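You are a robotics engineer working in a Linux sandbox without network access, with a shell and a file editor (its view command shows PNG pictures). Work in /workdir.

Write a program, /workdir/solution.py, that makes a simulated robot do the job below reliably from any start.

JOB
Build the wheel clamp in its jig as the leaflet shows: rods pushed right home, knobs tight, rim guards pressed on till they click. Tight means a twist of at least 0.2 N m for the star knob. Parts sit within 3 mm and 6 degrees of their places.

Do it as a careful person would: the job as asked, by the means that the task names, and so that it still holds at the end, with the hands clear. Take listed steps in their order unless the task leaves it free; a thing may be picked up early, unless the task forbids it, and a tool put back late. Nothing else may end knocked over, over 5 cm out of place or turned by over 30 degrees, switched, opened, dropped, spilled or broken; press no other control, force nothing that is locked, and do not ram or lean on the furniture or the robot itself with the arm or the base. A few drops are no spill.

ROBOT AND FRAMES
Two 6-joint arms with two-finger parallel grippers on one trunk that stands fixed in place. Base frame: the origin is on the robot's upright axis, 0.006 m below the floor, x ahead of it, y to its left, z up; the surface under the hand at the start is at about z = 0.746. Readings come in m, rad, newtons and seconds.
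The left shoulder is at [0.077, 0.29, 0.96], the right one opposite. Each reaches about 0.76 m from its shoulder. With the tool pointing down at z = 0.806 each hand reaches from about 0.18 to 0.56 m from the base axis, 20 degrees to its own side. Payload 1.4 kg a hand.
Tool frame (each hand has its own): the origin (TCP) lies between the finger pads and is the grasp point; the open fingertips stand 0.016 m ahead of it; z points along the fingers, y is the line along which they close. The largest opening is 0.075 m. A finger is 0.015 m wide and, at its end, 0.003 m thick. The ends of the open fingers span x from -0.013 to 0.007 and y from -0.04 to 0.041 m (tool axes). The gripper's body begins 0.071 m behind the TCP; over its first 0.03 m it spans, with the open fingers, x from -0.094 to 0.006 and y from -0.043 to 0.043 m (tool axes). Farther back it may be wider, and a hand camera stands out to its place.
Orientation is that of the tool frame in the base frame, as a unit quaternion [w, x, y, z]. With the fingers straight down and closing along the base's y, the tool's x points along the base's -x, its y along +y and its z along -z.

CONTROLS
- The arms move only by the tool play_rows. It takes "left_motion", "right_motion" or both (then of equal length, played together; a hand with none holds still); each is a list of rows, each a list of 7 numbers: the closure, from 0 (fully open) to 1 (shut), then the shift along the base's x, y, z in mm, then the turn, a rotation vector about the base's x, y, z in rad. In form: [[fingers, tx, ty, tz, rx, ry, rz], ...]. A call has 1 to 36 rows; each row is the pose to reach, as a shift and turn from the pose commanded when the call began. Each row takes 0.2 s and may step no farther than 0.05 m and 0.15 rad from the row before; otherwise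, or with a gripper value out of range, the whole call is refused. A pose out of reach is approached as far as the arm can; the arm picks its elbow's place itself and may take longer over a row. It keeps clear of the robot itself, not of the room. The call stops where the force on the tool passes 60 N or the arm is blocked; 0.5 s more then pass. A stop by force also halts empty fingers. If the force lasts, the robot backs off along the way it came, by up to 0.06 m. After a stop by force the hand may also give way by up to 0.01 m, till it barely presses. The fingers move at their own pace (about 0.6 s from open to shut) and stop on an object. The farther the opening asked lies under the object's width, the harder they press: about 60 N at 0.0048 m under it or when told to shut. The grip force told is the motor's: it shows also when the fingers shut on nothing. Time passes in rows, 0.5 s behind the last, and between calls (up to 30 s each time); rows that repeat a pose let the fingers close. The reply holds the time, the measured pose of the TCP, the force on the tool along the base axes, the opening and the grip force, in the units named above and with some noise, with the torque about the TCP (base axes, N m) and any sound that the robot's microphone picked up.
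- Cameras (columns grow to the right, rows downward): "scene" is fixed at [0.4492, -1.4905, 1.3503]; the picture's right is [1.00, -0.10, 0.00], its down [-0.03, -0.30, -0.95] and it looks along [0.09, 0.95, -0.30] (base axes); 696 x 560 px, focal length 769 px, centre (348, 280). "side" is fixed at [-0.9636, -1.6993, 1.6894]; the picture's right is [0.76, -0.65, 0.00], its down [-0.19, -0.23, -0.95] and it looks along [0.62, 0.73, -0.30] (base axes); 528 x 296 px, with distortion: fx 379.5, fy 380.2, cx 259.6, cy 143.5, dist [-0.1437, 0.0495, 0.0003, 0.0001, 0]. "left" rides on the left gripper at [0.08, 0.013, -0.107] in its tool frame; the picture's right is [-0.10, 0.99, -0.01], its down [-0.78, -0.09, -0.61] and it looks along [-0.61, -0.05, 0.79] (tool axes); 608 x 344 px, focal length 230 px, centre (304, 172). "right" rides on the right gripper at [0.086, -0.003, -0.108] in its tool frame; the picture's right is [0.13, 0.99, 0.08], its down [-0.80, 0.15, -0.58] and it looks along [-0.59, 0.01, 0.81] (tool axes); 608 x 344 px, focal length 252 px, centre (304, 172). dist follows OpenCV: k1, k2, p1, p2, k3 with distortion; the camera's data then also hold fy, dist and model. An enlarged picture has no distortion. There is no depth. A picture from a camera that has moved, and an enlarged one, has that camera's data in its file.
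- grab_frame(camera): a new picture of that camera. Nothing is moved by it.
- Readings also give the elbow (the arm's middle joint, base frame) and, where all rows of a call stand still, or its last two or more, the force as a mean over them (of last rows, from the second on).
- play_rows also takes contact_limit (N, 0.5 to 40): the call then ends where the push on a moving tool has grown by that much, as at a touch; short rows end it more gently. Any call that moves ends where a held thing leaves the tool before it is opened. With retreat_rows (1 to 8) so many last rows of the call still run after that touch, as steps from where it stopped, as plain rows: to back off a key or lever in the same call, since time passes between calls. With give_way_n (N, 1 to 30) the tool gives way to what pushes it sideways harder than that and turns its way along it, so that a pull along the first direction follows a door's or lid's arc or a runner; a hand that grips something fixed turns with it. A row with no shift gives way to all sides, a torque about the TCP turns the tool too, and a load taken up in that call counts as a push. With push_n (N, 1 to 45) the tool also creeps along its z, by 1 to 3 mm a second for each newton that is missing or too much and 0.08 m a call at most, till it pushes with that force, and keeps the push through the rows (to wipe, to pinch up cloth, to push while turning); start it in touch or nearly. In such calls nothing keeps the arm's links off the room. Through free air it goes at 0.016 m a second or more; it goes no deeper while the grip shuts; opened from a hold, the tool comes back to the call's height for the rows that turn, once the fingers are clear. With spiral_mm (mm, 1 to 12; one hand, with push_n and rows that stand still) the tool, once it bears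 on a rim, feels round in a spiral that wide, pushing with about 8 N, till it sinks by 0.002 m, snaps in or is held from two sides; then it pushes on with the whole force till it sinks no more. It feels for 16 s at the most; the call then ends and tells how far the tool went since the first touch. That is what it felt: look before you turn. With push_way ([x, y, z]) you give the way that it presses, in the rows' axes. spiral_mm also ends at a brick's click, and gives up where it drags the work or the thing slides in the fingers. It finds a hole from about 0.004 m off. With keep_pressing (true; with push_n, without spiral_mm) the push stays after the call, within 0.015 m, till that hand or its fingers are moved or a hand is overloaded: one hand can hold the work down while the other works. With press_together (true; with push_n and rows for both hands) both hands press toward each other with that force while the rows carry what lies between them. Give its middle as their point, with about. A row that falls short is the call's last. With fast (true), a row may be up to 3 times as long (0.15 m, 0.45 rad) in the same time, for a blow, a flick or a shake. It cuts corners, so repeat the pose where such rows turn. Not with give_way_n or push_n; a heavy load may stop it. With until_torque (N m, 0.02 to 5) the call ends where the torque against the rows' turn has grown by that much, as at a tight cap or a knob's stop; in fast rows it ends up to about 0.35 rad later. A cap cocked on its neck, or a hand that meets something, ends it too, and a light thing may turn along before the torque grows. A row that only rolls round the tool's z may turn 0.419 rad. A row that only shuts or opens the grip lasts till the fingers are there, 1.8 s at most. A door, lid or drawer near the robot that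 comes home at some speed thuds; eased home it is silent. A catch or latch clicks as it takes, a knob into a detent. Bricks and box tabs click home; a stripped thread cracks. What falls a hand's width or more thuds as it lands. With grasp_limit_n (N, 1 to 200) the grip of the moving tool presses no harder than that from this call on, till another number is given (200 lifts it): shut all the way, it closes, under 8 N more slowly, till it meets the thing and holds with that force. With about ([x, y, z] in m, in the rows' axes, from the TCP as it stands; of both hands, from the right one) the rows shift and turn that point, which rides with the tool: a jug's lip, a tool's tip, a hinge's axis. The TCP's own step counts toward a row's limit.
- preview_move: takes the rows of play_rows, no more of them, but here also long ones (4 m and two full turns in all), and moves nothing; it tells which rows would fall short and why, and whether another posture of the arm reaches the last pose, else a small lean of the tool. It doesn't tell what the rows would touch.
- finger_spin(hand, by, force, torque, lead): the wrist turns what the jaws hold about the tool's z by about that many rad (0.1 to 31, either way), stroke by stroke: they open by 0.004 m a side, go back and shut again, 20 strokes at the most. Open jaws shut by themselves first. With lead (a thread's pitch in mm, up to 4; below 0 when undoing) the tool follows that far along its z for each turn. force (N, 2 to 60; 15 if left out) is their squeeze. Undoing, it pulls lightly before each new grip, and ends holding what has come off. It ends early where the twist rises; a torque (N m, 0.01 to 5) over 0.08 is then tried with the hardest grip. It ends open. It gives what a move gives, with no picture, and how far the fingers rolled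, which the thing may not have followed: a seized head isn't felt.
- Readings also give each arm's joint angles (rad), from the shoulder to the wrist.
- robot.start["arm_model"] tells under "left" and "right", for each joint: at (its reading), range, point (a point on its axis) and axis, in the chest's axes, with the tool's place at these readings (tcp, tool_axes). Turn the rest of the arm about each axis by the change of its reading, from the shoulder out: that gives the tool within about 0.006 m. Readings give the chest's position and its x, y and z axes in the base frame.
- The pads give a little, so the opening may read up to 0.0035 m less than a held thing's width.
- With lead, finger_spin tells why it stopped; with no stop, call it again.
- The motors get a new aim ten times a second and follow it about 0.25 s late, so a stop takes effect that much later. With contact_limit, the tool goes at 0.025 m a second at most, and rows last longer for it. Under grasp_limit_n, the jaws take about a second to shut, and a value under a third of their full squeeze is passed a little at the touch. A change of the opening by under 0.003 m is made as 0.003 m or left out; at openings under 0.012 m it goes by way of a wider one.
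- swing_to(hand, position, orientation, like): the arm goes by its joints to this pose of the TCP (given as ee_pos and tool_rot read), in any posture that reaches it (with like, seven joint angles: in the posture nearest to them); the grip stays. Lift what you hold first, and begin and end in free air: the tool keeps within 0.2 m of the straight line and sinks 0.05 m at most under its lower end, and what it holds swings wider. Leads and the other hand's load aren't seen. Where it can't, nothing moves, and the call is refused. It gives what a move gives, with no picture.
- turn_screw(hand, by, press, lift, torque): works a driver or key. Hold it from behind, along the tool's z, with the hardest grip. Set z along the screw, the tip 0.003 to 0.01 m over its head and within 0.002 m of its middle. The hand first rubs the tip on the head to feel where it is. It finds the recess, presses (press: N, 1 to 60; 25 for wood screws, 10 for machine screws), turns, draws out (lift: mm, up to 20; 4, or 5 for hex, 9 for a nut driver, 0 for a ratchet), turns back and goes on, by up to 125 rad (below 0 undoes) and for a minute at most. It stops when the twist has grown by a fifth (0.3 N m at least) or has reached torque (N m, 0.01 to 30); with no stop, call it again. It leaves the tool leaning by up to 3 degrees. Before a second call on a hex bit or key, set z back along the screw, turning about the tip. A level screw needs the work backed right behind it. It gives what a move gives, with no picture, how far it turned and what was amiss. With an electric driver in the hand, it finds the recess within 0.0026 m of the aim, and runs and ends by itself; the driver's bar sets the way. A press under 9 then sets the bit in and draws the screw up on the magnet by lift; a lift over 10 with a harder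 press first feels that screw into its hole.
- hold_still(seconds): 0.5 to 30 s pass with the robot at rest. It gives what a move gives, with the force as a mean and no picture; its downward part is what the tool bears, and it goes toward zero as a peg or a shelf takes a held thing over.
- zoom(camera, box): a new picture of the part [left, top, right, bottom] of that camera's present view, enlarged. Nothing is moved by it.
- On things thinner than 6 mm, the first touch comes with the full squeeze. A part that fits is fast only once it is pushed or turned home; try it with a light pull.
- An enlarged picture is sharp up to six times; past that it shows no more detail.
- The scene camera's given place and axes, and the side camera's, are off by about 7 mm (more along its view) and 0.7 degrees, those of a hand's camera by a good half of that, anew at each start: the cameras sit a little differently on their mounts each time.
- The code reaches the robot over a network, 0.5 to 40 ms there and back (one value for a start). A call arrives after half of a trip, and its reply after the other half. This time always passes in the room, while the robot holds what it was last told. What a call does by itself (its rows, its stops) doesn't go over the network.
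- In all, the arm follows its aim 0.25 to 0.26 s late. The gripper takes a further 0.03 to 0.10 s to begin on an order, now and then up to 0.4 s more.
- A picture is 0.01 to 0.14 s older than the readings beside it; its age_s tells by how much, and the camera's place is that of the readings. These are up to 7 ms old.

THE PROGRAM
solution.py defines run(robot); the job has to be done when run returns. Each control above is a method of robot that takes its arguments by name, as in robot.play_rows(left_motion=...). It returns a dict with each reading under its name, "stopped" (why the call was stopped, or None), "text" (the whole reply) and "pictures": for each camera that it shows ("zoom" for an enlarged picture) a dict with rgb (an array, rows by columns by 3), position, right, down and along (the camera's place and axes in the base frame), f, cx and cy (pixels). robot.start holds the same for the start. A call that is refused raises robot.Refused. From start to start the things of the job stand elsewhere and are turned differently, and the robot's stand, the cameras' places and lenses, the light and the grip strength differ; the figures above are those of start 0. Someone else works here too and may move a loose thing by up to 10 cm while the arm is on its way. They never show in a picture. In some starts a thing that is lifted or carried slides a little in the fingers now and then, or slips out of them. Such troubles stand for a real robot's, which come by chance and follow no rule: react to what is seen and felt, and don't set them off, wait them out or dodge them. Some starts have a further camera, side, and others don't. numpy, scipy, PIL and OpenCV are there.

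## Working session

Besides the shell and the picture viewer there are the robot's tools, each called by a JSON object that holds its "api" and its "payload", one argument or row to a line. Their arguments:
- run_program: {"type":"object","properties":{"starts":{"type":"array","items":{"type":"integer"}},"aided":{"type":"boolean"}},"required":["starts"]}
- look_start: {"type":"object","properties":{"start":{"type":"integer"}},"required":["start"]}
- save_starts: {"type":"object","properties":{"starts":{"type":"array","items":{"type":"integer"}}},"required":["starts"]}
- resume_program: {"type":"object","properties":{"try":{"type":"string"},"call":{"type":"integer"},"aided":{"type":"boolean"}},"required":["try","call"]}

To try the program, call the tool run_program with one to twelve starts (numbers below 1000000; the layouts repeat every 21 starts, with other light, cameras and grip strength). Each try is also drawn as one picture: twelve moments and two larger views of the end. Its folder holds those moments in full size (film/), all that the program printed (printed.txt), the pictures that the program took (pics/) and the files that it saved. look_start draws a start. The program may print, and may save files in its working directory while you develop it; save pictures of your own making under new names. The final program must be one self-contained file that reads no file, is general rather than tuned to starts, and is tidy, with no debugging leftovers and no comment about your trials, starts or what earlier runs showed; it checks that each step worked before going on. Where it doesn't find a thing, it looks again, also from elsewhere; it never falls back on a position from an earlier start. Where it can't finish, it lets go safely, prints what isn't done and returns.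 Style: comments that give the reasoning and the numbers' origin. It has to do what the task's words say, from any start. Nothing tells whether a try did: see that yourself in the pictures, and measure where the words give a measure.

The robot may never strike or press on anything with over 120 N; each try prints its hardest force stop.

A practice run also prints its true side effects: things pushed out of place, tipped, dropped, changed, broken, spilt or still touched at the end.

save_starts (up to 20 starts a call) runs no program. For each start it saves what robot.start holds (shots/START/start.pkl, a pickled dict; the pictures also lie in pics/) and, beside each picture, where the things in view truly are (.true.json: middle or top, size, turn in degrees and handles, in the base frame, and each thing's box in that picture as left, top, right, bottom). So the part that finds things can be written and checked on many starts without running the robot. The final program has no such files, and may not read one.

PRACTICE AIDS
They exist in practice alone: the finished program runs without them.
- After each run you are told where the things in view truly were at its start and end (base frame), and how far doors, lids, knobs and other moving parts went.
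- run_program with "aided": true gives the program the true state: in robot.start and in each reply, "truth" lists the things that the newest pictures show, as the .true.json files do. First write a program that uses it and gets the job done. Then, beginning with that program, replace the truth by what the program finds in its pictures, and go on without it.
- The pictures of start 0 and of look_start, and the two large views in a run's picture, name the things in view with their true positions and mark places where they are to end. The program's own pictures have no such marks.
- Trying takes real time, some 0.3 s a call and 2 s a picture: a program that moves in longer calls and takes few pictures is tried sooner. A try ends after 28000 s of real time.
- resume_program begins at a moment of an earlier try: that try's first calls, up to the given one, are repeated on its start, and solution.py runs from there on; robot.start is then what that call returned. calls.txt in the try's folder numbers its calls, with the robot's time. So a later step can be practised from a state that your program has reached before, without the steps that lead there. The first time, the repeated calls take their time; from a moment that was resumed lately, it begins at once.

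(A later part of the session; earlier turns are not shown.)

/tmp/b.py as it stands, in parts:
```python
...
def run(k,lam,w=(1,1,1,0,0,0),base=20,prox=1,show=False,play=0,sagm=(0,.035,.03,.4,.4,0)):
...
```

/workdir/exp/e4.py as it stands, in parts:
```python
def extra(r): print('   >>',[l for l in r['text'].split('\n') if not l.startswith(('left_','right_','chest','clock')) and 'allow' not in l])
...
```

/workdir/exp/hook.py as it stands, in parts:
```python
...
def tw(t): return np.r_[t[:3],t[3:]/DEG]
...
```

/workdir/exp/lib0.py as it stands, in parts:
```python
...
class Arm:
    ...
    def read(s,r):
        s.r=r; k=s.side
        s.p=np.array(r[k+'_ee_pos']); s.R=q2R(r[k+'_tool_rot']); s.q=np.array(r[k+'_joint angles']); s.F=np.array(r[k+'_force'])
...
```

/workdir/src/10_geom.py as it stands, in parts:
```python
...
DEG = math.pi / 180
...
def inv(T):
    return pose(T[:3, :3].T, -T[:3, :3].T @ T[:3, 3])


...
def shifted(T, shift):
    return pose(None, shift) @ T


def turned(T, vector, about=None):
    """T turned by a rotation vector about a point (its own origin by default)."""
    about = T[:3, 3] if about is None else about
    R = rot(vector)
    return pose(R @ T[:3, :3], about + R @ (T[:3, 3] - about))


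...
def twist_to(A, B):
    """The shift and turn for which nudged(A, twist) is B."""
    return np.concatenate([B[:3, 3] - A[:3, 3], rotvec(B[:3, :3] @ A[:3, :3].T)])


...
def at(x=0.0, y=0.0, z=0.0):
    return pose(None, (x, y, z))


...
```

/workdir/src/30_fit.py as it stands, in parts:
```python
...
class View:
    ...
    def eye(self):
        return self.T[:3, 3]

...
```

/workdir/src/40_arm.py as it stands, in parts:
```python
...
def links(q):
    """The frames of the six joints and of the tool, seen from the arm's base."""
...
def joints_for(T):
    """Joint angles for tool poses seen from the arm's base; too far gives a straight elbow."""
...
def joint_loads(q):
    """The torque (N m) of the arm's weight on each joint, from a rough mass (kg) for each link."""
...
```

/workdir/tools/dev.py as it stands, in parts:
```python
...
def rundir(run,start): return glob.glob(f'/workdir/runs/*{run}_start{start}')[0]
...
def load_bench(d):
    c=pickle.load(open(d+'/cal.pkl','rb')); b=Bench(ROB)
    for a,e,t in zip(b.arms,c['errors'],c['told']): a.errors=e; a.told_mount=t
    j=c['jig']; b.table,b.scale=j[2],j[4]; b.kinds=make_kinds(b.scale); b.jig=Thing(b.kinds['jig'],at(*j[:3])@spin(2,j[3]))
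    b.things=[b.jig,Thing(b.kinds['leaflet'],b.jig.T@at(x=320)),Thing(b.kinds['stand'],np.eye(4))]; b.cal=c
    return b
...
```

View /workdir/start0/pics/000_scene.png

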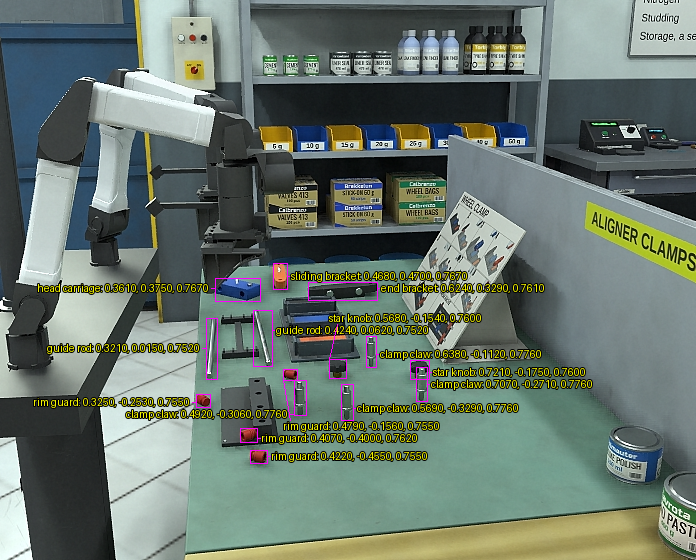

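```bash
cd /workdir && cat /tmp/b.py 2>/dev/null | head -70; cat tools/vw.py; ls runs | tr '\n' ' '
```

```text
import sys; sys.path.insert(0,'/workdir/tools')
from dev import *
D=[rundir('011',s) for s in (1,2,3,4,8,11,13,18)]+[rundir('012',s) for s in (6,16)]
def jac(q):
    F=links(q); return np.stack([np.cross(F[j][:,:3,ax],F[6][:,:3,3]-F[j][:,:3,3]) for j,ax in enumerate((2,1,1,1,0,2))],-1)
B=[load_bench(d) for d in D]
def run(k,lam,w=(1,1,1,0,0,0),base=20,prox=1,show=False,play=0,sagm=(0,.035,.03,.4,.4,0)):
  tot=[]
  for b,d in zip(B,D):
    pre=[]
    for a,S in zip(b.arms,b.cal['sight']):
        r,seen,W=map(np.array,zip(*S)); q=joints_for(inv(a.base)@r); g=joint_loads(q); J=jac(q); JW=(J*w).transpose(0,2,1)
        pre.append((a,q,g,seen,W,np.eye(6)-k*JW@np.linalg.inv(J@JW+lam**2*np.eye(3))@J,a.mount))
    sp=np.r_[np.array([prox]*3+[4,4,4])*DEG,np.array([0,.03,.03,.25,.5,0])*DEG,[base]*3,[.1*DEG]*3,[.3]*3,[.3*DEG]*3]
    def pred(x):
        out=[]; jig=nudged(b.jig.T,np.r_[x[48:51]*10,0,0,x[51]*.02])
        for (a,q,g,seen,W,N,mount),e in zip(pre,x[:48].reshape(2,24)*sp):
            T=nudged(a.base,e[12:18])@links(q+N@e[:6]+(e[6:12]+np.array(sagm)*DEG)*g)[6]@nudged(np.eye(4),e[18:24])@mount
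            ex=np.linalg.inv(T)@jig
            out.append(np.hstack([ex[:,:3,3]-(b.scale+x[52]*.02)*seen[:,:3,3],rotvec(ex[:,:3,:3]@seen[:,:3,:3].transpose(0,2,1))]))
        return out
    o=least_squares(lambda x: np.concatenate([x]+[np.einsum('nij,nj->ni',p[4],m).ravel() for p,m in zip(pre,pred(x))]),np.zeros(53),max_nfev=4,method='trf',x_scale=30)
    ev=2*o.cost+np.linalg.slogdet(o.jac.T@o.jac)[1]; tot.append(ev)
    if show:
        for e,m in zip(o.x[:48].reshape(2,24)*sp,pred(o.x)): print(d[-8:],'%.4f'%(b.scale+o.x[52]*.02),'off',(e[:6]/DEG).round(1),'base',e[12:15].round(0),'sag',e[7:11]/DEG,'rms %.2f'%np.sqrt((m[:,:3]**2).mean()))
  print(k,lam,w,base,prox,np.round(tot).astype(int),int(sum(tot)))
if __name__=='__main__':
  run(0,50)
  for lam in (30,60,100): run(1,lam); run(1,lam,base=3); run(.7,lam,base=3); run(1,lam,(1,)*6,base=3)
import cv2,numpy as np,pickle
def mont(ims,cols,out='/workdir/v/a.png',sc=1,labels=None):
    ims=[cv2.resize(i,None,fx=sc,fy=sc,interpolation=cv2.INTER_AREA if sc<1 else cv2.INTER_CUBIC) if sc!=1 else i for i in ims]
    ims=[np.dstack([i]*3) if i.ndim==2 else i for i in ims]
    h=max(i.shape[0] for i in ims); w=max(i.shape[1] for i in ims); rows=(len(ims)+cols-1)//cols
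    M=np.zeros((rows*h,cols*w,3),np.uint8)
    for k,i in enumerate(ims):
        y,x=(k//cols)*h,(k%cols)*w; M[y:y+i.shape[0],x:x+i.shape[1]]=i
        if labels is not None: cv2.putText(M,str(labels[k]),(x+3,y+12),0,0.42,(255,255,0),1)
    cv2.imwrite(out,M[...,::-1])
002_start0 004_start0 005_start0 005_start5 005_start6 006_start0 007_start0 007_start21 007_start42 008_start21 008_start3 009_start0 009_start6 010_start0 011_start1 011_start11 011_start13 011_start16 011_start18 011_start2 011_start3 011_start4 011_start6 011_start8 012_start16 012_start6 013_start6 
```

```bash
cd /workdir && cat > /tmp/c.py <<'EOF'
import sys; sys.path.insert(0,'/workdir/tools')
from dev import *
def jac6(q):
    F=links(q); ax=(2,1,1,1,0,2)
    return np.stack([np.concatenate([np.cross(F[j][:,:3,a],F[6][:,:3,3]-F[j][:,:3,3]),F[j][:,:3,a]],1) for j,a in enumerate(ax)],-1)
b=load_bench(rundir('012',6)); a=b.arms[1]
out=pickle.load(open(rundir('013',6)+'/out.pkl','rb'))
R=[r for r,T in out]; TT=[T for r,T in out]
for r,seen,W in b.cal['sight'][1]:
    s=seen.copy(); s[:3,3]*=b.scale; R.append(r); TT.append(b.jig.T@inv(s)@inv(a.mount))
R=np.array(R);TT=np.array(TT)
q=joints_for(inv(a.base)@R); g=joint_loads(q)
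qt=joints_for(inv(a.base)@TT)
for i in range(len(q)): print(i,q[i],((qt[i]-q[i])/DEG).round(1),(TT[i]-R[i])[:3,3].round(1))
EOF
python3 /tmp/c.py; tools/pr 013 6 50
```

```text
0 [-0.24  0.54  1.5   0.84 -0.   -0.01] [-0.5 -5.1  7.5 -8.5 -0.3  1.3] [ 1.9 -1.9  4.1]
1 [-0.25  0.69  1.26  0.93 -0.   -0.01] [-0.2 -4.8  8.1 -9.2 -0.3  1.4] [ 4.9 -1.2  2.7]
2 [-0.24  0.78  1.1   0.99 -0.   -0.01] [-0.  -4.4  8.  -9.4 -0.2  1.5] [ 8.3 -0.6  1.4]
3 [-0.24  0.84  1.    1.03 -0.   -0.01] [ 0.1 -4.1  7.9 -9.6 -0.1  1.6] [10.5 -0.1  0.4]
4 [-0.25  0.89  0.9   1.08 -0.   -0.01] [ 0.2 -3.6  7.4 -9.4 -0.1  1.6] [13.3  0.5 -0.8]
5 [-0.24  0.95  0.8   1.13 -0.01 -0.01] [ 0.4 -3.2  7.1 -9.4  0.   1.7] [15.8  0.9 -1.8]
6 [-0.24  1.    0.71  1.17 -0.   -0.01] [ 0.5 -2.8  6.5 -9.2  0.1  1.8] [18.3  1.6 -2.5]
7 [-0.24  1.06  0.6   1.22 -0.   -0.01] [ 0.6 -2.8  6.9 -9.7  0.1  1.8] [20.4  2.2 -3.6]
8 [-0.24  1.14  0.43  1.3  -0.01 -0.01] [  0.8  -2.6   7.1 -10.1   0.2   1.8] [23.8  2.9 -5.1]
9 [-0.24  1.06  0.6   1.23 -0.   -0.01] [ 0.8 -2.5  6.5 -9.5  0.1  1.8] [20.9  3.3 -5. ]
10 [-0.24  0.95  0.8   1.13 -0.   -0.  ] [ 0.7 -3.1  6.9 -9.4  0.   1.7] [16.5  3.9 -3. ]
11 [-0.24  0.84  1.    1.04 -0.   -0.  ] [ 0.4 -3.8  7.5 -9.4 -0.1  1.6] [11.4  2.3 -0.8]
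12 [-0.24  0.7   1.24  0.94  0.    0.  ] [ 0.1 -4.8  8.2 -9.3 -0.2  1.5] [5.3 1.2 1.7]
13 [-0.21  0.69  1.5   0.35 -0.   -0.  ] [-0.2 -4.8  8.1 -9.  -0.1  1.7] [-1.7 -0.3 11.2]
14 [-0.21  0.82  1.26  0.45 -0.   -0.  ] [-0.  -4.2  7.8 -9.3  0.1  1.7] [ 3.4  0.4 10.1]
15 [-0.21  0.9   1.1   0.51 -0.   -0.01] [ 0.1 -4.1  8.2 -9.9  0.1  1.7] [5.9 1.3 8.6]
16 [-0.21  0.96  1.    0.56 -0.   -0.01] [  0.2  -4.1   8.5 -10.4  -0.    1.7] [7.8 1.7 7.6]
17 [-0.21  1.01  0.91  0.61 -0.01 -0.01] [  0.3  -4.1   8.9 -10.7   0.    1.7] [9.4 2.5 6.5]
18 [-0.21  1.06  0.81  0.65 -0.01 -0.01] [  0.4  -3.9   8.8 -10.8   0.    1.7] [11.4  2.9  5.6]
19 [-0.21  1.12  0.71  0.7  -0.01 -0.01] [  0.5  -3.7   8.8 -10.8   0.1   1.7] [13.5  3.4  4.7]
20 [-0.21  1.17  0.61  0.75 -0.01 -0.01] [  0.6  -3.4   8.4 -10.8   0.1   1.7] [16.3  3.9  3.8]
21 [-0.21  1.24  0.46  0.82 -0.01 -0.01] [  0.7  -3.7   9.2 -11.3   0.1   1.7] [18.6  4.8  3.4]
22 [-0.21  1.17  0.61  0.76 -0.   -0.01] [  0.7  -3.1   8.1 -10.5   0.2   1.8] [16.4  4.7  2. ]
23 [-0.21  1.07  0.8   0.66 -0.   -0.01] [  0.7  -3.7   8.6 -10.5   0.1   1.7] [12.1  5.9  4.4]
24 [-0.21  0.97  1.    0.57 -0.   -0.01] [  0.6  -3.8   8.2 -10.1   0.1   1.7] [8.8 5.1 6.1]
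25 [-0.21  0.83  1.25  0.46 -0.   -0.  ] [ 0.3 -4.2  8.  -9.5  0.1  1.7] [3.6 3.4 8.9]
26 [-0.01  0.55  1.5   0.72 -0.03  1.12] [ 0.4 -5.   7.8 -8.9  0.3  2.2] [1.7 2.9 8.7]
27 [-0.    0.69  1.26  0.81 -0.03  1.13] [ 0.4 -4.8  8.4 -9.7  0.3  2. ] [4.6 3.5 7.5]
28 [ 0.    0.78  1.1   0.87 -0.03  1.13] [ 0.4 -4.3  8.2 -9.8  0.2  2. ] [7.8 4.  6.1]
29 [ 0.    0.84  1.    0.91 -0.03  1.14] [ 0.5 -3.9  7.8 -9.7  0.2  1.9] [10.   4.6  5. ]
30 [ 0.01  0.9   0.89  0.96 -0.03  1.14] [  0.2  -9.1  19.3 -18.8  -0.8  -1.2] [ 0.2  4.4 -0.3]
31 [ 0.01  0.95  0.8   1.01 -0.03  1.14] [ 0.6 -2.   5.1 -9.3  0.1  1.7] [19.8  6.3  3.5]
32 [ 0.01  1.    0.69  1.06 -0.03  1.14] [ 0.6 -0.2  2.1 -7.6  0.2  1.8] [23.2  6.8  1.8]
33 [ 0.01  1.04  0.62  1.09 -0.03  1.14] [ 0.7 -0.2  2.1 -7.8  0.2  1.7] [24.1  7.7  1.4]
34 [ 0.01  1.13  0.45  1.17 -0.03  1.14] [ 0.8  3.9 -5.7 -3.9  0.2  1.8] [27.8  8.4  0.2]
35 [ 0.01  1.06  0.6   1.1  -0.03  1.14] [ 0.8  0.5  1.  -7.1  0.1  1.8] [24.4  8.9  0.3]
36 [ 0.01  0.96  0.79  1.01 -0.03  1.14] [ 0.8 -0.8  3.1 -7.9  0.2  1.8] [20.6  8.8  1.5]
37 [ 0.    0.84  1.    0.92 -0.03  1.14] [ 0.8 -3.6  7.4 -9.5  0.3  2. ] [10.5  7.3  4. ]
38 [-0.    0.7   1.25  0.82 -0.03  1.14] [ 0.7 -4.6  8.  -9.3  0.4  2.1] [4.8 6.1 6.7]
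39 [-0.42  0.71  1.01  1.05 -0.15 -0.38] [-0.4 -5.   8.7 -9.4 -0.3  1.1] [ 4.9 -4.2  4.4]
40 [-0.72  0.74  1.14  1.09 -0.66 -1.87] [-1.4 -5.   8.5 -8.5 -0.4 -0.3] [-6.3 -9.6  4.9]
41 [-0.47  0.18  2.22  0.06 -0.27 -1.56] [-1.2 -4.8  5.5 -6.6 -0.7  1. ] [-8.1 -3.4 16.9]
42 [ 0.1   0.47  1.72  0.52  0.67 -0.52] [ 0.9 -4.3  5.9 -6.7  0.1  2.9] [-3.2  7.2  5.3]
43 [-0.34  0.98  0.83  0.96 -0.03 -0.12] [  0.5  -3.7   8.  -10.    0.1   1.5] [13.9  1.2  0.6]
44 [-0.8   0.62  1.52  0.71 -0.76  0.23] [-1.8 -3.6  6.1 -6.9 -0.5 -0.7] [-8.9 -9.1  1.1]
45 [-0.54  0.18  2.24  0.04 -0.29  0.98] [-1.7 -4.7  5.2 -6.  -0.8  0.5] [-7.6 -5.9 15.1]
46 [0.15 0.96 0.81 1.35 0.81 1.37] [ 0.9 -3.   6.6 -8.7 -0.3  2.7] [13.1 10.7 -5.1]
47 [-0.06  0.21  2.18  0.12  0.45  1.69] [ 0.8 -4.7  5.5 -6.3  0.4  2.2] [-3.4  4.6 17.1]
[3 5s] [-0.24  0.54  1.5   0.84 -0.   -0.01] 421.0 0.61 [-2.8 -2.5  2.4] [ 0.3 -0.1  0. ] lag [0.  0.6 1.8]
[5 7s] [-0.25  0.69  1.26  0.93 -0.   -0.01] 459.0 0.59 [-0.8 -0.9  1.6] [0.2 0.  0.1] lag [ 0.  -0.3  1.2]
[7 9s] [-0.24  0.78  1.1   0.99 -0.   -0.01] 478.0 0.56 [1.8 0.5 0.7] [0.2 0.1 0.2] lag [ 0.6 -0.1  0.7]
[9 10s] [-0.24  0.84  1.    1.03 -0.   -0.01] 488.0 0.58 [ 3.5  1.5 -0.1] [0.1 0.2 0.2] lag [ 1.2 -0.1  0.8]
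[11 11s] [-0.25  0.89  0.9   1.08 -0.   -0.01] 498.0 0.57 [ 5.7  2.8 -1.1] [0.1 0.3 0.3] lag [ 0.4 -0.2  1.7]
[13 12s] [-0.24  0.95  0.8   1.13 -0.01 -0.01] 506.0 0.56 [ 7.5  3.9 -2. ] [0.1 0.3 0.4] lag [0.9 0.2 1.8]
[15 14s] [-0.24  1.    0.71  1.17 -0.   -0.01] 513.0 0.57 [ 9.4  5.2 -2.6] [0.  0.4 0.4] lag [0.8 0.5 1.1]
[17 16s] [-0.24  1.06  0.6   1.22 -0.   -0.01] 519.0 0.59 [10.9  6.3 -3.6] [0.  0.3 0.5] lag [1.1 0.6 1. ]
[19 18s] [-0.24  1.14  0.43  1.3  -0.01 -0.01] 525.0 0.62 [13.3  7.8 -5.2] [-0.   0.3  0.6] lag [1.5 0.8 1.1]
[21 19s] [-0.24  1.06  0.6   1.23 -0.   -0.01] 519.0 0.59 [11.1  7.4 -4.7] [0.  0.4 0.6] lag [-0.9  1.7 -2. ]
[23 21s] [-0.24  0.95  0.8   1.13 -0.   -0.  ] 506.0 0.57 [ 7.5  6.9 -2.8] [0.1 0.5 0.7] lag [-0.8  1.6 -1.7]
[25 23s] [-0.24  0.84  1.    1.04 -0.   -0.  ] 488.0 0.58 [ 3.8  4.1 -1. ] [0.2 0.3 0.5] lag [-1.1  1.  -1.6]
[27 25s] [-0.24  0.7   1.24  0.94  0.    0.  ] 459.0 0.58 [-1.   1.4  1. ] [0.2 0.1 0.3] lag [-0.3  0.7 -1.4]
[29 27s] [-0.21  0.69  1.5   0.35 -0.   -0.  ] 524.0 0.56 [-1.3 -2.1  1.7] [ 0.1 -0.  -0.1] lag [-2.2 -0.1 -1.6]
[31 29s] [-0.21  0.82  1.26  0.45 -0.   -0.  ] 559.0 0.61 [ 2.8 -0.3  1.2] [ 0.1 -0.  -0. ] lag [ 0.2 -0.1  1.7]
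[33 31s] [-0.21  0.9   1.1   0.51 -0.   -0.01] 577.0 0.68 [4.6 1.2 0.2] [ 0.1 -0.1  0.1] lag [1.2 0.3 1.9]
[35 32s] [-0.21  0.96  1.    0.56 -0.   -0.01] 588.0 0.70 [ 5.9  2.  -0.5] [ 0.1 -0.2  0.3] lag [1.4 0.2 2.2]
[37 34s] [-0.21  1.01  0.91  0.61 -0.01 -0.01] 597.0 0.69 [ 6.9  3.1 -1.3] [ 0.1 -0.2  0.3] lag [0.8 0.6 2. ]
[39 35s] [-0.21  1.06  0.81  0.65 -0.01 -0.01] 605.0 0.69 [ 8.4  4.  -2.1] [ 0.1 -0.2  0.4] lag [0.5 0.1 1.8]
[41 37s] [-0.21  1.12  0.71  0.7  -0.01 -0.01] 612.0 0.69 [ 9.9  5.  -2.8] [ 0.1 -0.1  0.4] lag [0.7 0.2 1.6]
[43 38s] [-0.21  1.17  0.61  0.75 -0.01 -0.01] 617.0 0.70 [12.   6.  -3.5] [ 0.1 -0.1  0.5] lag [1.4 0.5 2.3]
[45 40s] [-0.21  1.24  0.46  0.82 -0.01 -0.01] 623.0 0.70 [13.6  7.4 -3.9] [ 0.1 -0.1  0.6] lag [0.9 0.5 1.4]
[47 41s] [-0.21  1.17  0.61  0.76 -0.   -0.01] 617.0 0.69 [11.9  6.8 -5. ] [0.  0.1 0.5] lag [-1.3  1.8 -3.4]
[49 43s] [-0.21  1.07  0.8   0.66 -0.   -0.01] 605.0 0.68 [ 8.3  7.  -2.9] [0.1 0.  0.6] lag [-1.3  1.5 -3. ]
[51 45s] [-0.21  0.97  1.    0.57 -0.   -0.01] 588.0 0.68 [ 6.1  5.5 -1.6] [ 0.1 -0.   0.5] lag [-0.8  2.  -2.6]
[53 46s] [-0.21  0.83  1.25  0.46 -0.   -0.  ] 559.0 0.59 [2.4 2.7 0.3] [0.1 0.1 0.3] lag [-1.   0.6 -2.4]
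[55 50s] [-0.01  0.55  1.5   0.72 -0.03  1.12] 476.0 0.68 [-3.3 -1.7  1.3] [ 0.1 -0.2 -0.2] lag [ 0.4 -0.7 -1.5]
[57 52s] [-0.    0.69  1.26  0.81 -0.03  1.13] 513.0 0.62 [-1.1 -1.3  0.8] [-0.  -0.2 -0. ] lag [-0.   0.   1.1]
[59 54s] [ 0.    0.78  1.1   0.87 -0.03  1.13] 532.0 0.61 [ 1.5 -1.1 -0.2] [ 0.1 -0.1  0.1] lag [0.4 0.1 1.3]
[61 55s] [ 0.    0.84  1.    0.91 -0.03  1.14] 543.0 0.63 [ 3.5 -0.7 -1.1] [0.  0.  0.2] lag [0.1 0.6 1.4]
[63 57s] [ 0.01  0.9   0.89  0.96 -0.03  1.14] 553.0 0.47 [-6.8  0.1 -6.2] [-0.8 -2.8  3.2] lag [0.6 0.3 1.7]
[65 58s] [ 0.01  0.95  0.8   1.01 -0.03  1.14] 561.0 0.54 [12.5  0.3 -2.2] [ 0.  -0.3  0.6] lag [ 0.2 -0.   1.7]
[67 60s] [ 0.01  1.    0.69  1.06 -0.03  1.14] 568.0 0.58 [15.5  0.5 -3.8] [0.  0.1 0.5] lag [0.7 0.5 2.3]
[69 61s] [ 0.01  1.04  0.62  1.09 -0.03  1.14] 573.0 0.60 [16.1  1.3 -4.1] [-0.  -0.   0.6] lag [-0.1  0.2  1.9]
[71 62s] [ 0.01  1.13  0.45  1.17 -0.03  1.14] 579.0 0.60 [19.2  1.8 -5.4] [0.  0.2 0.6] lag [0.4 0.7 2.5]
[73 64s] [ 0.01  1.06  0.6   1.1  -0.03  1.14] 573.0 0.59 [16.4  2.5 -5. ] [0.1 0.2 0.7] lag [-0.6  0.5 -2.1]
[75 66s] [ 0.01  0.96  0.79  1.01 -0.03  1.14] 561.0 0.52 [13.4  2.6 -4. ] [0.  0.2 0.7] lag [-1.   1.  -1.6]
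[77 68s] [ 0.    0.84  1.    0.92 -0.03  1.14] 543.0 0.63 [ 4.1  2.1 -1.8] [0.  0.2 0.4] lag [-1.1  0.3 -1.9]
[79 69s] [-0.    0.7   1.25  0.82 -0.03  1.14] 513.0 0.66 [-0.8  1.3  0.3] [-0.   0.   0.2] lag [-0.4 -0.1 -2.2]
[79 69s] end; cpu 5
```

```bash
cd /workdir && cat > /tmp/d.py <<'EOF'
import sys; sys.path.insert(0,'/tmp')
from b import *
import b as bb
src=open('/tmp/b.py').read().split("def run")[1].split("if __name__")[0]
exec("def run"+src.replace("[4,4,4]","[8,5,5]").replace("max_nfev=4","max_nfev=8"))
run(0,50,prox=1,base=20)
run(0,50,prox=8,base=20,show=True)
run(0,50,prox=8,base=1,show=True)
EOF
time python3 /tmp/d.py
```

```text
0 50 (1, 1, 1, 0, 0, 0) 20 1 [240 235 463 407 363 340 220 251 608 277] 3403
1_start1 1.0736 off [ 0.9 -0.5  0.2 -2.2  3.6 -2.3] base [-5.  2. -2.] sag [ 0.    0.01 -0.01 -0.31] rms 0.53
1_start1 1.0736 off [ 0.1 -0.2  0.6 -1.8 -0.3 -4.6] base [ 1. -2.  0.] sag [-0.02 -0.   -0.1  -0.73] rms 0.64
1_start2 0.9994 off [-0.2 -0.8  0.8  1.8 -0.7 -4.3] base [4. 2. 2.] sag [-0.   -0.01 -0.29 -0.29] rms 0.68
1_start2 0.9994 off [ 0.  -0.  -0.3  3.1 -1.2  1.3] base [ 5. -2.  2.] sag [-0.01 -0.    0.05 -0.04] rms 0.61
1_start3 1.0419 off [-0.1 -0.1 -1.3  3.7  0.6 -2. ] base [ 5.  2. -4.] sag [ 0.05 -0.05 -0.21 -0.44] rms 2.13
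1_start3 1.0419 off [-0.   0.   0.7 -1.5  0.5 -2.4] base [-3.  4.  7.] sag [-0.02 -0.01 -0.18  0.13] rms 0.71
1_start4 1.0462 off [ 0.8 -0.4  0.3 -1.2  2.3 -2.4] base [-5.  0.  2.] sag [-0.01 -0.01 -0.05 -0.14] rms 0.63
1_start4 1.0462 off [-0.3 -0.7  0.   2.8 -3.1 -0.7] base [ 8. -7.  0.] sag [ 0.06 -0.03  0.07 -0.98] rms 1.58
1_start8 1.0311 off [-0.1 -0.3 -0.3  4.6  2.6 -0.6] base [ 9.  7. -1.] sag [ 0.01 -0.02 -0.26  0.1 ] rms 1.36
1_start8 1.0311 off [-0.4 -0.2  0.4 -1.9 -0.3  1.1] base [-7.  4.  6.] sag [ 0.01 -0.01  0.17 -0.59] rms 0.57
_start11 1.0227 off [ 0.4  0.1 -1.4  3.8  1.5  2.6] base [ 5. -6.  1.] sag [ 0.   -0.01  0.15 -0.13] rms 1.05
_start11 1.0227 off [ 0.1  1.   0.3  2.   1.9 -8.9] base [5. 8. 8.] sag [-0.03 -0.02 -0.22 -0.27] rms 0.87
_start13 1.0011 off [ 0.7 -0.3  0.6 -3.7  1.4  3.3] base [-8. -3.  3.] sag [ 0.01  0.   -0.02 -0.01] rms 0.57
_start13 1.0011 off [ 0.4 -0.3  0.3  0.8 -0.7  2.6] base [ 6. -5. -0.] sag [ 0.01 -0.01  0.2  -0.16] rms 0.38
_start18 1.0326 off [ 0.3 -0.5 -0.2  1.9  2.6  1. ] base [ 4.  2. -1.] sag [-0.   -0.01 -0.07  0.11] rms 0.82
_start18 1.0326 off [ 0.1 -0.2 -0.1 -1.5  1.9  0.2] base [-4.  5.  2.] sag [ 0.01 -0.02  0.28 -0.38] rms 0.69
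2_start6 1.0082 off [-0.6 -0.7  0.4  0.7 -1.7  2.6] base [ 8.  3. -7.] sag [ 0.01 -0.   -0.27 -0.36] rms 0.82
2_start6 1.0082 off [-0.1  0.1  2.7 -9.3  0.   2.1] base [-14.   3.  10.] sag [-0.   -0.01 -0.16  0.24] rms 2.52
_start16 0.9995 off [ 0.7 -0.3  0.5 -1.3  3.1 -1.7] base [-4.  2.  2.] sag [-0.01 -0.01 -0.04 -0.32] rms 0.57
_start16 0.9995 off [-0.1  0.5 -0.2  1.2 -0.9  1.9] base [ 4. -4.  2.] sag [-0.01 -0.01 -0.09 -0.38] rms 0.77
0 50 (1, 1, 1, 0, 0, 0) 20 8 [262 258 485 429 386 361 243 274 624 300] 3619
1_start1 1.0745 off [ 1.5 -0.1  0.1 -2.4  3.6 -2.2] base [-0.  1. -0.] sag [-0.01  0.01 -0.01 -0.37] rms 0.56
1_start1 1.0745 off [ 0.5 -0.1  0.5 -1.7 -0.3 -4.7] base [ 0. -1.  0.] sag [-0.02 -0.   -0.08 -0.74] rms 0.65
1_start2 1.0005 off [-0.  -0.5  0.6  1.7 -0.7 -4.2] base [0. 1. 0.] sag [-0.01 -0.01 -0.25 -0.33] rms 0.68
1_start2 1.0005 off [-0.   0.2 -0.4  3.1 -1.3  1.2] base [ 0. -1. -0.] sag [-0.02 -0.    0.05 -0.04] rms 0.61
1_start3 1.0419 off [-0.8  0.4 -1.1  3.2  0.6 -2. ] base [ 0. -1. -2.] sag [ 0.03 -0.05 -0.27 -0.5 ] rms 2.13
1_start3 1.0419 off [-0.6 -0.6  0.6 -1.1  0.5 -2.3] base [-0.  1.  2.] sag [ 0.   -0.01 -0.07  0.18] rms 0.73
1_start4 1.0477 off [ 2.2 -0.2  0.2 -1.2  2.3 -2.1] base [-0.  1.  0.] sag [-0.01 -0.01 -0.02 -0.17] rms 0.63
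1_start4 1.0477 off [ 0.7 -0.4 -0.   2.6 -3.1 -0.9] base [ 0. -2. -0.] sag [ 0.04 -0.03  0.06 -1.  ] rms 1.59
1_start8 1.0321 off [-1.5  0.3 -0.3  4.3  2.6 -0.6] base [ 0.  1. -1.] sag [-0.01 -0.02 -0.33  0.03] rms 1.37
1_start8 1.0321 off [-2.  -0.4  0.1 -1.5 -0.3  1. ] base [-0. -1.  1.] sag [ 0.01 -0.02  0.21 -0.61] rms 0.60
_start11 1.0194 off [ 0.1 -0.3 -1.2  3.9  1.5  2.2] base [ 0. -3. -1.] sag [ 0.02 -0.01  0.11 -0.15] rms 1.09
_start11 1.0194 off [ 0.5 -0.5  0.7  2.6  1.9 -8.5] base [0. 3. 1.] sag [ 0.01 -0.02 -0.26 -0.11] rms 0.82
_start13 1.0014 off [ 2.1 -0.4  0.5 -3.5  1.4  3.4] base [-0.  0.  1.] sag [ 0.01 -0.    0.01 -0.03] rms 0.57
_start13 1.0014 off [ 1.7 -0.2  0.4  0.6 -0.7  2.6] base [ 0. -0. -1.] sag [-0.   -0.    0.17 -0.15] rms 0.39
_start18 1.0322 off [-0.5 -0.4 -0.   1.8  2.5  0.9] base [ 0. -1. -0.] sag [-0.01 -0.01 -0.12  0.12] rms 0.82
_start18 1.0322 off [-0.5 -0.3 -0.2 -1.3  1.9  0.3] base [-0.  1.  0.] sag [ 0.02 -0.02  0.29 -0.4 ] rms 0.68
2_start6 1.0073 off [-2.4  0.9  0.4 -0.2 -1.7  2.5] base [ 0. -0. -2.] sag [-0.03 -0.   -0.4  -0.58] rms 0.94
2_start6 1.0073 off [-1.8 -1.   2.8 -8.7  0.   2.2] base [-0.  1.  2.] sag [ 0.04 -0.01 -0.07  0.34] rms 2.50
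_start16 1.0005 off [ 1.7 -0.   0.4 -1.4  3.1 -1.6] base [-0.  1. -0.] sag [-0.02 -0.01 -0.04 -0.35] rms 0.57
_start16 1.0005 off [ 0.6  0.8 -0.4  1.2 -0.9  1.8] base [ 0. -1.  0.] sag [-0.02 -0.01 -0.06 -0.42] rms 0.77
0 50 (1, 1, 1, 0, 0, 0) 1 8 [251 247 488 428 383 393 233 263 650 293] 3628
real	0m4.388s
user	0m7.827s
sys	0m0.040s
```

```bash
cd /workdir && cat >> /tmp/c.py <<'EOF'
print('----')
keep=[i for i in range(len(q)) if not 30<=i<=36]
q,g,TT,R=q[keep],g[keep],TT[keep],R[keep]
J=jac6(q)
def fit(name,extra,n,show=False):
    def res(x):
        jig=np.r_[x[12:15],0,0,x[15]*DEG]
        T=np.array([shifted(turned(t,jig[3:],b.jig.T[:3,3]),jig[:3]) for t in TT])
        # scale about jig
        cam=T@a.mount; T[:,:3,3]+=x[16]*.01*(cam[:,:3,3]-b.jig.T[:3,3])
        M=extra(q+x[:6]*DEG+(x[6:12]+[0,.035,.03,.4,.4,0])*DEG*g,x[17:])
        d=np.array([twist_to(m,t) for m,t in zip(M,T)])
        return d
    o=least_squares(lambda x: np.r_[(res(x)*[1,1,1,300,300,300]).ravel(),x[:6]/8,x[6:12]/[.01,.03,.03,.25,.5,.01],x[12:15]/30,x[15]/3,x[16]/.3,x[17:]/30],np.zeros(17+n),loss='soft_l1')
    d=res(o.x); print(name,'cost %.1f'%o.cost,'rms',np.sqrt((d**2).mean(0))*[1,1,1,57,57,57],'\n   off',o.x[:6],'sag',o.x[7:11],'jig',o.x[12:17],'extra',o.x[17:])
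    if show:
        for i in range(len(q)): print(q[i],tw(d[i]).round(1))
FK=lambda qq:a.base@links(qq)[6]
fit('plain',lambda qq,e:FK(qq),0,True)
fit('base',lambda qq,e:at(*e)@FK(qq),3)
fit('tool',lambda qq,e:FK(qq)@at(*e),3)
fit('gain',lambda qq,e:FK(qq+q*e*.01),6)
def part(qq,e):
    T=FK(qq); T[:,:3,3]+=e[0]*.05*(R[:,:3,3]-T[:,:3,3]); return T
fit('part',part,1)
fit('gain+tool',lambda qq,e:FK(qq+q*e[:6]*.01)@at(*e[6:]),9)
EOF
python3 /tmp/c.py | sed -n '/----/,$p'
```

```text
----
plain cost 218.2 rms [3.06 2.94 1.86 0.09 0.21 0.26] 
   off [  0.84  -2.1    7.   -11.79   0.12   1.89] sag [ 0.06 -0.01 -0.65  0.53] jig [  7.38   4.42 -17.98   0.3   -0.9 ] extra []
[-0.24  0.54  1.5   0.84 -0.   -0.01] [-3.7 -3.3  3.5  0.2 -0.2 -0.3]
[-0.25  0.69  1.26  0.93 -0.   -0.01] [-3.6 -2.3  2.7  0.2 -0.2 -0.2]
[-0.24  0.78  1.1   0.99 -0.   -0.01] [-2.3 -1.4  1.8  0.1 -0.1 -0.1]
[-0.24  0.84  1.    1.03 -0.   -0.01] [-1.4 -0.7  1.   0.1 -0.1 -0.1]
[-0.25  0.89  0.9   1.08 -0.   -0.01] [-0.   0.2  0.1  0.1  0.   0. ]
[-0.24  0.95  0.8   1.13 -0.01 -0.01] [ 0.9  0.8 -0.8  0.1  0.1  0. ]
[-0.24  1.    0.71  1.17 -0.   -0.01] [ 2.1  1.8 -1.5  0.   0.1  0.1]
[-0.24  1.06  0.6   1.22 -0.   -0.01] [ 2.6  2.7 -2.6 -0.   0.   0.2]
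[-0.24  1.14  0.43  1.3  -0.01 -0.01] [ 3.5  3.9 -4.4 -0.1 -0.   0.3]
[-0.24  1.06  0.6   1.23 -0.   -0.01] [ 3.2  3.8 -3.6  0.   0.1  0.3]
[-0.24  0.95  0.8   1.13 -0.   -0.  ] [ 1.8  3.7 -1.7  0.1  0.2  0.4]
[-0.24  0.84  1.    1.04 -0.   -0.  ] [-0.4  1.7  0.2  0.2  0.1  0.2]
[-0.24  0.7   1.24  0.94  0.    0.  ] [-3.2  0.   2.1  0.2 -0.1  0. ]
[-0.21  0.69  1.5   0.35 -0.   -0.  ] [-2.6 -4.2  1.8  0.   0.2 -0.5]
[-0.21  0.82  1.26  0.45 -0.   -0.  ] [-0.6 -3.2  2.  -0.   0.1 -0.4]
[-0.21  0.9   1.1   0.51 -0.   -0.01] [-0.2 -2.1  1.3 -0.1 -0.  -0.3]
[-0.21  0.96  1.    0.56 -0.   -0.01] [ 0.1 -1.5  0.8 -0.1 -0.1 -0.1]
[-0.21  1.01  0.91  0.61 -0.01 -0.01] [ 0.4 -0.5  0.1 -0.1 -0.2 -0. ]
[-0.21  1.06  0.81  0.65 -0.01 -0.01] [ 0.9  0.1 -0.5 -0.1 -0.2  0. ]
[-0.21  1.12  0.71  0.7  -0.01 -0.01] [ 1.5  0.9 -1.1 -0.1 -0.1  0.1]
[-0.21  1.17  0.61  0.75 -0.01 -0.01] [ 2.6  1.6 -1.8 -0.1 -0.1  0.2]
[-0.21  1.24  0.46  0.82 -0.01 -0.01] [ 2.9  2.9 -2.1 -0.1 -0.2  0.3]
[-0.21  1.17  0.61  0.76 -0.   -0.01] [ 2.8  2.4 -3.2 -0.1  0.1  0.2]
[-0.21  1.07  0.8   0.66 -0.   -0.01] [ 1.6  3.1 -1.3 -0.1  0.   0.3]
[-0.21  0.97  1.    0.57 -0.   -0.01] [ 1.1  1.9 -0.3 -0.1  0.   0.2]
[-0.21  0.83  1.25  0.46 -0.   -0.  ] [-0.5 -0.3  1.1 -0.   0.2 -0.1]
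[-0.01  0.55  1.5   0.72 -0.03  1.12] [-3.  -3.1  2.   0.  -0.1 -0.5]
[-0.    0.69  1.26  0.81 -0.03  1.13] [-3.  -3.   1.6 -0.1 -0.2 -0.3]
[ 0.    0.78  1.1   0.87 -0.03  1.13] [-1.9 -2.8  0.6  0.  -0.2 -0.2]
[ 0.    0.84  1.    0.91 -0.03  1.14] [-1.1 -2.4 -0.2 -0.1 -0.1 -0.1]
[ 0.    0.84  1.    0.92 -0.03  1.14] [-0.6  0.4 -0.9 -0.1  0.1  0.1]
[-0.    0.7   1.25  0.82 -0.03  1.14] [-2.9 -0.4  1.1 -0.1 -0.  -0.2]
[-0.42  0.71  1.01  1.05 -0.15 -0.38] [-8.   0.4  2.   0.1 -0.1 -0. ]
[-0.72  0.74  1.14  1.09 -0.66 -1.87] [-10.8   0.3   3.1   0.   -0.6  -0.1]
[-0.47  0.18  2.22  0.06 -0.27 -1.56] [ 1.2 -5.3 -1.3  0.1  0.2 -0.4]
[ 0.1   0.47  1.72  0.52  0.67 -0.52] [ 0.8  1.4  2.1  0.1  0.3 -0.6]
[-0.34  0.98  0.83  0.96 -0.03 -0.12] [ 1.   2.9 -0.5 -0.1  0.   0.3]
[-0.8   0.62  1.52  0.71 -0.76  0.23] [-6.3 -6.9  0.3 -0.  -0.4 -0.2]
[-0.54  0.18  2.24  0.04 -0.29  0.98] [ 0.3 -9.7 -1.6  0.1  0.5 -0.5]
[0.15 0.96 0.81 1.35 0.81 1.37] [ 0.1  0.6 -1.   0.   0.1 -0.2]
[-0.06  0.21  2.18  0.12  0.45  1.69] [ 3.3 -0.3 -2.2 -0.1  0.7 -0.3]
base cost 218.1 rms [3.05 2.95 1.86 0.09 0.21 0.26] 
   off [  1.02  -2.09   7.   -11.8    0.12   1.89] sag [ 0.06 -0.01 -0.65  0.53] jig [ 3.94  3.08 -8.93  0.48 -0.9 ] extra [-3.98 -3.11  9.02]
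tool cost 209.3 rms [2.83 2.55 1.74 0.09 0.2  0.25] 
   off [  0.37  -1.96   6.13 -11.23   0.06   1.79] sag [ 0.07 -0.01 -0.6   0.33] jig [  9.14   0.95 -10.97  -0.05  -2.32] extra [-5.    0.94 -0.62]
gain cost 193.7 rms [2.66 2.87 1.01 0.15 0.24 0.28] 
   off [ 1.17 -3.4   7.07 -7.48  0.2   1.98] sag [-0.07 -0.01 -2.79 -0.04] jig [  5.96   5.81 -10.36   0.34  -0.32] extra [ 1.18  3.62 -0.17 -3.75 -0.75  0.26]
part cost 211.4 rms [3.05 2.85 1.91 0.08 0.19 0.25] 
   off [  7.01  -2.53   6.27 -10.88  -0.04   1.62] sag [ 0.08 -0.01 -0.56  0.31] jig [ 26.96  74.71 -14.35   6.81  -0.89] extra [-2.38]
gain+tool cost 185.2 rms [2.17 2.38 0.99 0.14 0.25 0.25] 
   off [ 1.12 -3.4   8.46 -4.37  0.16  1.93] sag [-0.04 -0.   -4.17 -0.04] jig [ 4.34  9.01  4.11  0.48 -2.4 ] extra [ 0.44  1.49 -2.63 -6.93 -0.56  0.18 -4.84  0.62 -3.34]
```

```bash
cd /workdir && sed -i '/^fit(/d' /tmp/c.py && cat >> /tmp/c.py <<'EOF'
def pinv(lam,w):
    W=np.r_[1,1,1,w,w,w][:,None]; Jw=J*W
    return Jw.transpose(0,2,1)@np.linalg.inv(Jw@Jw.transpose(0,2,1)+lam**2*np.eye(6))*W.T
for lam in (20,50,100):
  for w in (300,1000):
    Pi=pinv(lam,w)
    fit(f'H1 {lam} {w}',lambda qq,e:FK(qq+Pi[:,:,:3]@e),3)
    fit(f'H2tool {lam} {w}',lambda qq,e:FK(qq+np.einsum('nij,nj->ni',Pi,np.c_[R[:,:3,:3]@e[:3],R[:,:3,:3]@e[3:]*.01])),6)
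fit('H3',lambda qq,e:FK(qq+(q-q.mean(0))@e.reshape(6,6)*.001),36,True)
EOF
python3 /tmp/c.py | sed -n '/----/,$p'
```

```text
----
H1 20 300 cost 214.5 rms [2.9  2.82 1.88 0.09 0.21 0.26] 
   off [ -0.91  -2.26   6.75 -11.42   0.32   1.78] sag [ 0.06 -0.01 -0.56  0.72] jig [  7.68   5.01 -29.64  -1.43  -1.02] extra [  7.36  17.27 -14.58]
H2tool 20 300 cost 209.2 rms [2.83 2.53 1.74 0.09 0.21 0.25] 
   off [  0.25  -2.29   6.42 -11.18   0.09   3.5 ] sag [ 0.08 -0.01 -0.59  0.6 ] jig [  7.43  -0.29 -12.67  -0.21  -1.94] extra [-3.57 -0.57 -0.25 -0.06 -0.16 -2.93]
H1 20 1000 cost 212.1 rms [2.82 2.68 1.9  0.09 0.23 0.25] 
   off [ -1.61  -2.35   6.88 -11.5    0.45   1.78] sag [ 0.07 -0.01 -0.56  0.78] jig [  4.75   8.82 -22.95  -2.19  -0.99] extra [ 6.8  28.09 -7.21]
H2tool 20 1000 cost 209.0 rms [2.86 2.53 1.74 0.09 0.2  0.25] 
   off [  0.24  -2.13   6.4  -11.26   0.07  -0.69] sag [ 0.07 -0.01 -0.58  0.57] jig [  7.73  -0.46 -12.89  -0.21  -1.96] extra [-3.71  2.65 -0.37 -0.03 -0.18  4.37]
H1 50 300 cost 215.1 rms [2.89 2.9  1.98 0.1  0.2  0.26] 
   off [  1.05  -1.85   6.16 -11.34   0.12   1.88] sag [ 0.04 -0.01 -0.52  0.3 ] jig [  9.29   6.72 -31.51   0.53  -0.75] extra [ -0.43   0.64 -18.26]
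H2tool 50 300 cost 210.9 rms [3.01 2.57 1.76 0.11 0.21 0.25] 
   off [  0.27  -2.44   6.72 -11.27   0.09   8.86] sag [ 0.08 -0.01 -0.64  0.57] jig [  5.62   0.4  -13.65  -0.28  -1.54] extra [ -2.28  -4.7   -0.84  -0.07  -0.19 -12.47]
H1 50 1000 cost 196.1 rms [2.31 2.64 2.26 0.08 0.17 0.25] 
   off [ 0.43 -1.44  3.42 -8.69  0.21  1.67] sag [ 0.03 -0.02 -0.48  0.24] jig [  9.37  15.89 -52.67   0.07  -0.46] extra [ -0.74  16.64 -50.76]
H2tool 50 1000 cost 211.3 rms [2.93 2.53 1.76 0.11 0.21 0.26] 
   off [  0.21  -2.43   6.6  -11.18   0.08  -4.4 ] sag [ 0.08 -0.01 -0.67  0.57] jig [  5.16  -1.38 -12.89  -0.3   -1.35] extra [-1.82  5.37 -1.88 -0.   -0.27 10.95]
H1 100 300 cost 217.1 rms [2.98 2.91 1.92 0.11 0.21 0.25] 
   off [  1.13  -1.77   6.65 -11.82   0.1    1.96] sag [ 0.05 -0.01 -0.65  0.34] jig [  7.65   4.4  -18.48   0.51  -0.71] extra [-3.19 -2.38 -0.63]
H2tool 100 300 cost 210.3 rms [2.96 2.51 1.77 0.1  0.21 0.26] 
   off [  0.31  -2.36   6.74 -11.28   0.07   3.23] sag [ 0.08 -0.01 -0.7   0.58] jig [  5.37   1.15 -13.65  -0.2   -1.55] extra [-2.48  0.   -1.74  0.02 -0.19 -2.62]
H1 100 1000 cost 197.2 rms [2.39 2.71 2.01 0.1  0.19 0.25] 
   off [  1.62   0.01   4.22 -11.16   0.12   1.64] sag [ 0.05 -0.01 -0.59 -0.04] jig [ 8.26 21.99 -7.67  1.35  0.28] extra [-18.73  15.32  15.23]
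H2tool 100 1000 cost 207.9 rms [2.73 2.47 1.83 0.11 0.22 0.26] 
   off [  0.31  -2.35   6.53 -11.21   0.04  -3.91] sag [ 0.09 -0.01 -0.75  0.46] jig [  4.88  -1.15 -12.55  -0.2   -0.99] extra [-0.79  5.71 -4.82  0.09 -0.34 10.17]
H3 cost 87.1 rms [1.5  1.6  0.64 0.08 0.15 0.16] 
   off [ 0.22 -4.24  7.87 -9.9  -0.13  1.47] sag [-0.02 -0.   -0.1   0.05] jig [-0.19  1.22 -0.39  0.22 -0.38] extra [ 32.84 -29.81  41.91 -28.96  23.08  38.61  -6.81  19.94  47.39 -15.28   7.71  -5.3  -20.17  -2.01  -5.64  48.75  -0.59  -8.65  -2.29   1.     1.54  19.63   1.49  -2.52
   4.06  11.98 -21.74  13.18 -10.07   0.17  -1.98   2.82  -0.46  -1.13  -0.33  -2.72]
[-0.24  0.54  1.5   0.84 -0.   -0.01] [-1.  -1.5  1.1 -0.1 -0.4 -0.1]
[-0.25  0.69  1.26  0.93 -0.   -0.01] [-1.2 -1.2  0.9 -0.  -0.3 -0.1]
[-0.24  0.78  1.1   0.99 -0.   -0.01] [-0.3 -1.   0.7  0.  -0.2 -0.1]
[-0.24  0.84  1.    1.03 -0.   -0.01] [ 0.1 -0.8  0.5  0.  -0.1 -0.1]
[-0.25  0.89  0.9   1.08 -0.   -0.01] [ 1.  -0.4  0.1  0.   0.  -0. ]
[-0.24  0.95  0.8   1.13 -0.01 -0.01] [ 1.4 -0.3 -0.1  0.   0.1 -0.1]
[-0.24  1.    0.71  1.17 -0.   -0.01] [ 1.9  0.2  0.   0.   0.2 -0. ]
[-0.24  1.06  0.6   1.22 -0.   -0.01] [ 1.6  0.4 -0.2 -0.   0.1 -0. ]
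[-0.24  1.14  0.43  1.3  -0.01 -0.01] [ 1.   0.7 -0.4 -0.   0.1 -0. ]
[-0.24  1.06  0.6   1.23 -0.   -0.01] [ 2.1  1.5 -1.1  0.   0.2  0.1]
[-0.24  0.95  0.8   1.13 -0.   -0.  ] [ 2.2  2.7 -0.9  0.   0.2  0.2]
[-0.24  0.84  1.    1.04 -0.   -0.  ] [ 1.1  1.6 -0.3  0.   0.   0.2]
[-0.24  0.7   1.24  0.94  0.    0.  ] [-0.9  1.1  0.4 -0.  -0.2  0.1]
[-0.21  0.69  1.5   0.35 -0.   -0.  ] [-2.  -0.4 -0.   0.  -0.1 -0.2]
[-0.21  0.82  1.26  0.45 -0.   -0.  ] [-0.2 -0.8  0.3 -0.  -0.  -0.2]
[-0.21  0.9   1.1   0.51 -0.   -0.01] [-0.2 -0.6  0.3 -0.  -0.1 -0.2]
[-0.21  0.96  1.    0.56 -0.   -0.01] [-0.3 -0.7  0.2 -0.  -0.2 -0.1]
[-0.21  1.01  0.91  0.61 -0.01 -0.01] [-0.4 -0.4  0.1  0.  -0.2 -0. ]
[-0.21  1.06  0.81  0.65 -0.01 -0.01] [-0.4 -0.5  0.2 -0.  -0.1 -0. ]
[-0.21  1.12  0.71  0.7  -0.01 -0.01] [-0.5 -0.5  0.4 -0.  -0.  -0. ]
[-0.21  1.17  0.61  0.75 -0.01 -0.01] [-0.  -0.6  0.6 -0.   0.  -0. ]
[-0.21  1.24  0.46  0.82 -0.01 -0.01] [-0.9 -0.4  1.6  0.1  0.   0. ]
[-0.21  1.17  0.61  0.76 -0.   -0.01] [ 0.1  0.3 -0.7 -0.   0.2  0. ]
[-0.21  1.07  0.8   0.66 -0.   -0.01] [ 0.2  2.5 -0.5  0.   0.1  0.2]
[-0.21  0.97  1.    0.57 -0.   -0.01] [ 0.7  2.7 -0.7 -0.   0.   0.2]
[-0.21  0.83  1.25  0.46 -0.   -0.  ] [-0.1  2.2 -0.4 -0.   0.   0.1]
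[-0.01  0.55  1.5   0.72 -0.03  1.12] [-0.8  0.9  0.4 -0.  -0.2 -0.2]
[-0.    0.69  1.26  0.81 -0.03  1.13] [-0.9 -0.3  0.4 -0.  -0.2 -0.1]
[ 0.    0.78  1.1   0.87 -0.03  1.13] [-0.2 -1.1 -0.   0.  -0.1 -0.1]
[ 0.    0.84  1.    0.91 -0.03  1.14] [ 0.4 -1.4 -0.4  0.   0.1 -0. ]
[ 0.    0.84  1.    0.92 -0.03  1.14] [ 0.8  1.4 -1.  -0.   0.2  0.2]
[-0.    0.7   1.25  0.82 -0.03  1.14] [-0.9  2.3 -0.  -0.1  0.   0.1]
[-0.42  0.71  1.01  1.05 -0.15 -0.38] [-4.3 -0.6  0.5  0.   0.1 -0.1]
[-0.72  0.74  1.14  1.09 -0.66 -1.87] [-5.9 -0.2  0.2 -0.   0.   0.2]
[-0.47  0.18  2.22  0.06 -0.27 -1.56] [ 1.2 -0.  -1.9  0.1 -0.   0.1]
[ 0.1   0.47  1.72  0.52  0.67 -0.52] [ 0.3  1.9 -0.8 -0.2  0.3 -0.3]
[-0.34  0.98  0.83  0.96 -0.03 -0.12] [ 1.4  2.7  0.4 -0.2 -0.   0.1]
[-0.8   0.62  1.52  0.71 -0.76  0.23] [-0.9 -1.2 -0.6  0.1  0.2  0.4]
[-0.54  0.18  2.24  0.04 -0.29  0.98] [ 0.2 -0.6  0.1  0.2  0.   0. ]
[0.15 0.96 0.81 1.35 0.81 1.37] [-0.3 -2.5  0.3  0.1  0.2 -0.5]
[-0.06  0.21  2.18  0.12  0.45  1.69] [ 0.6  5.8 -0.4 -0.3 -0.1  0.2]
```

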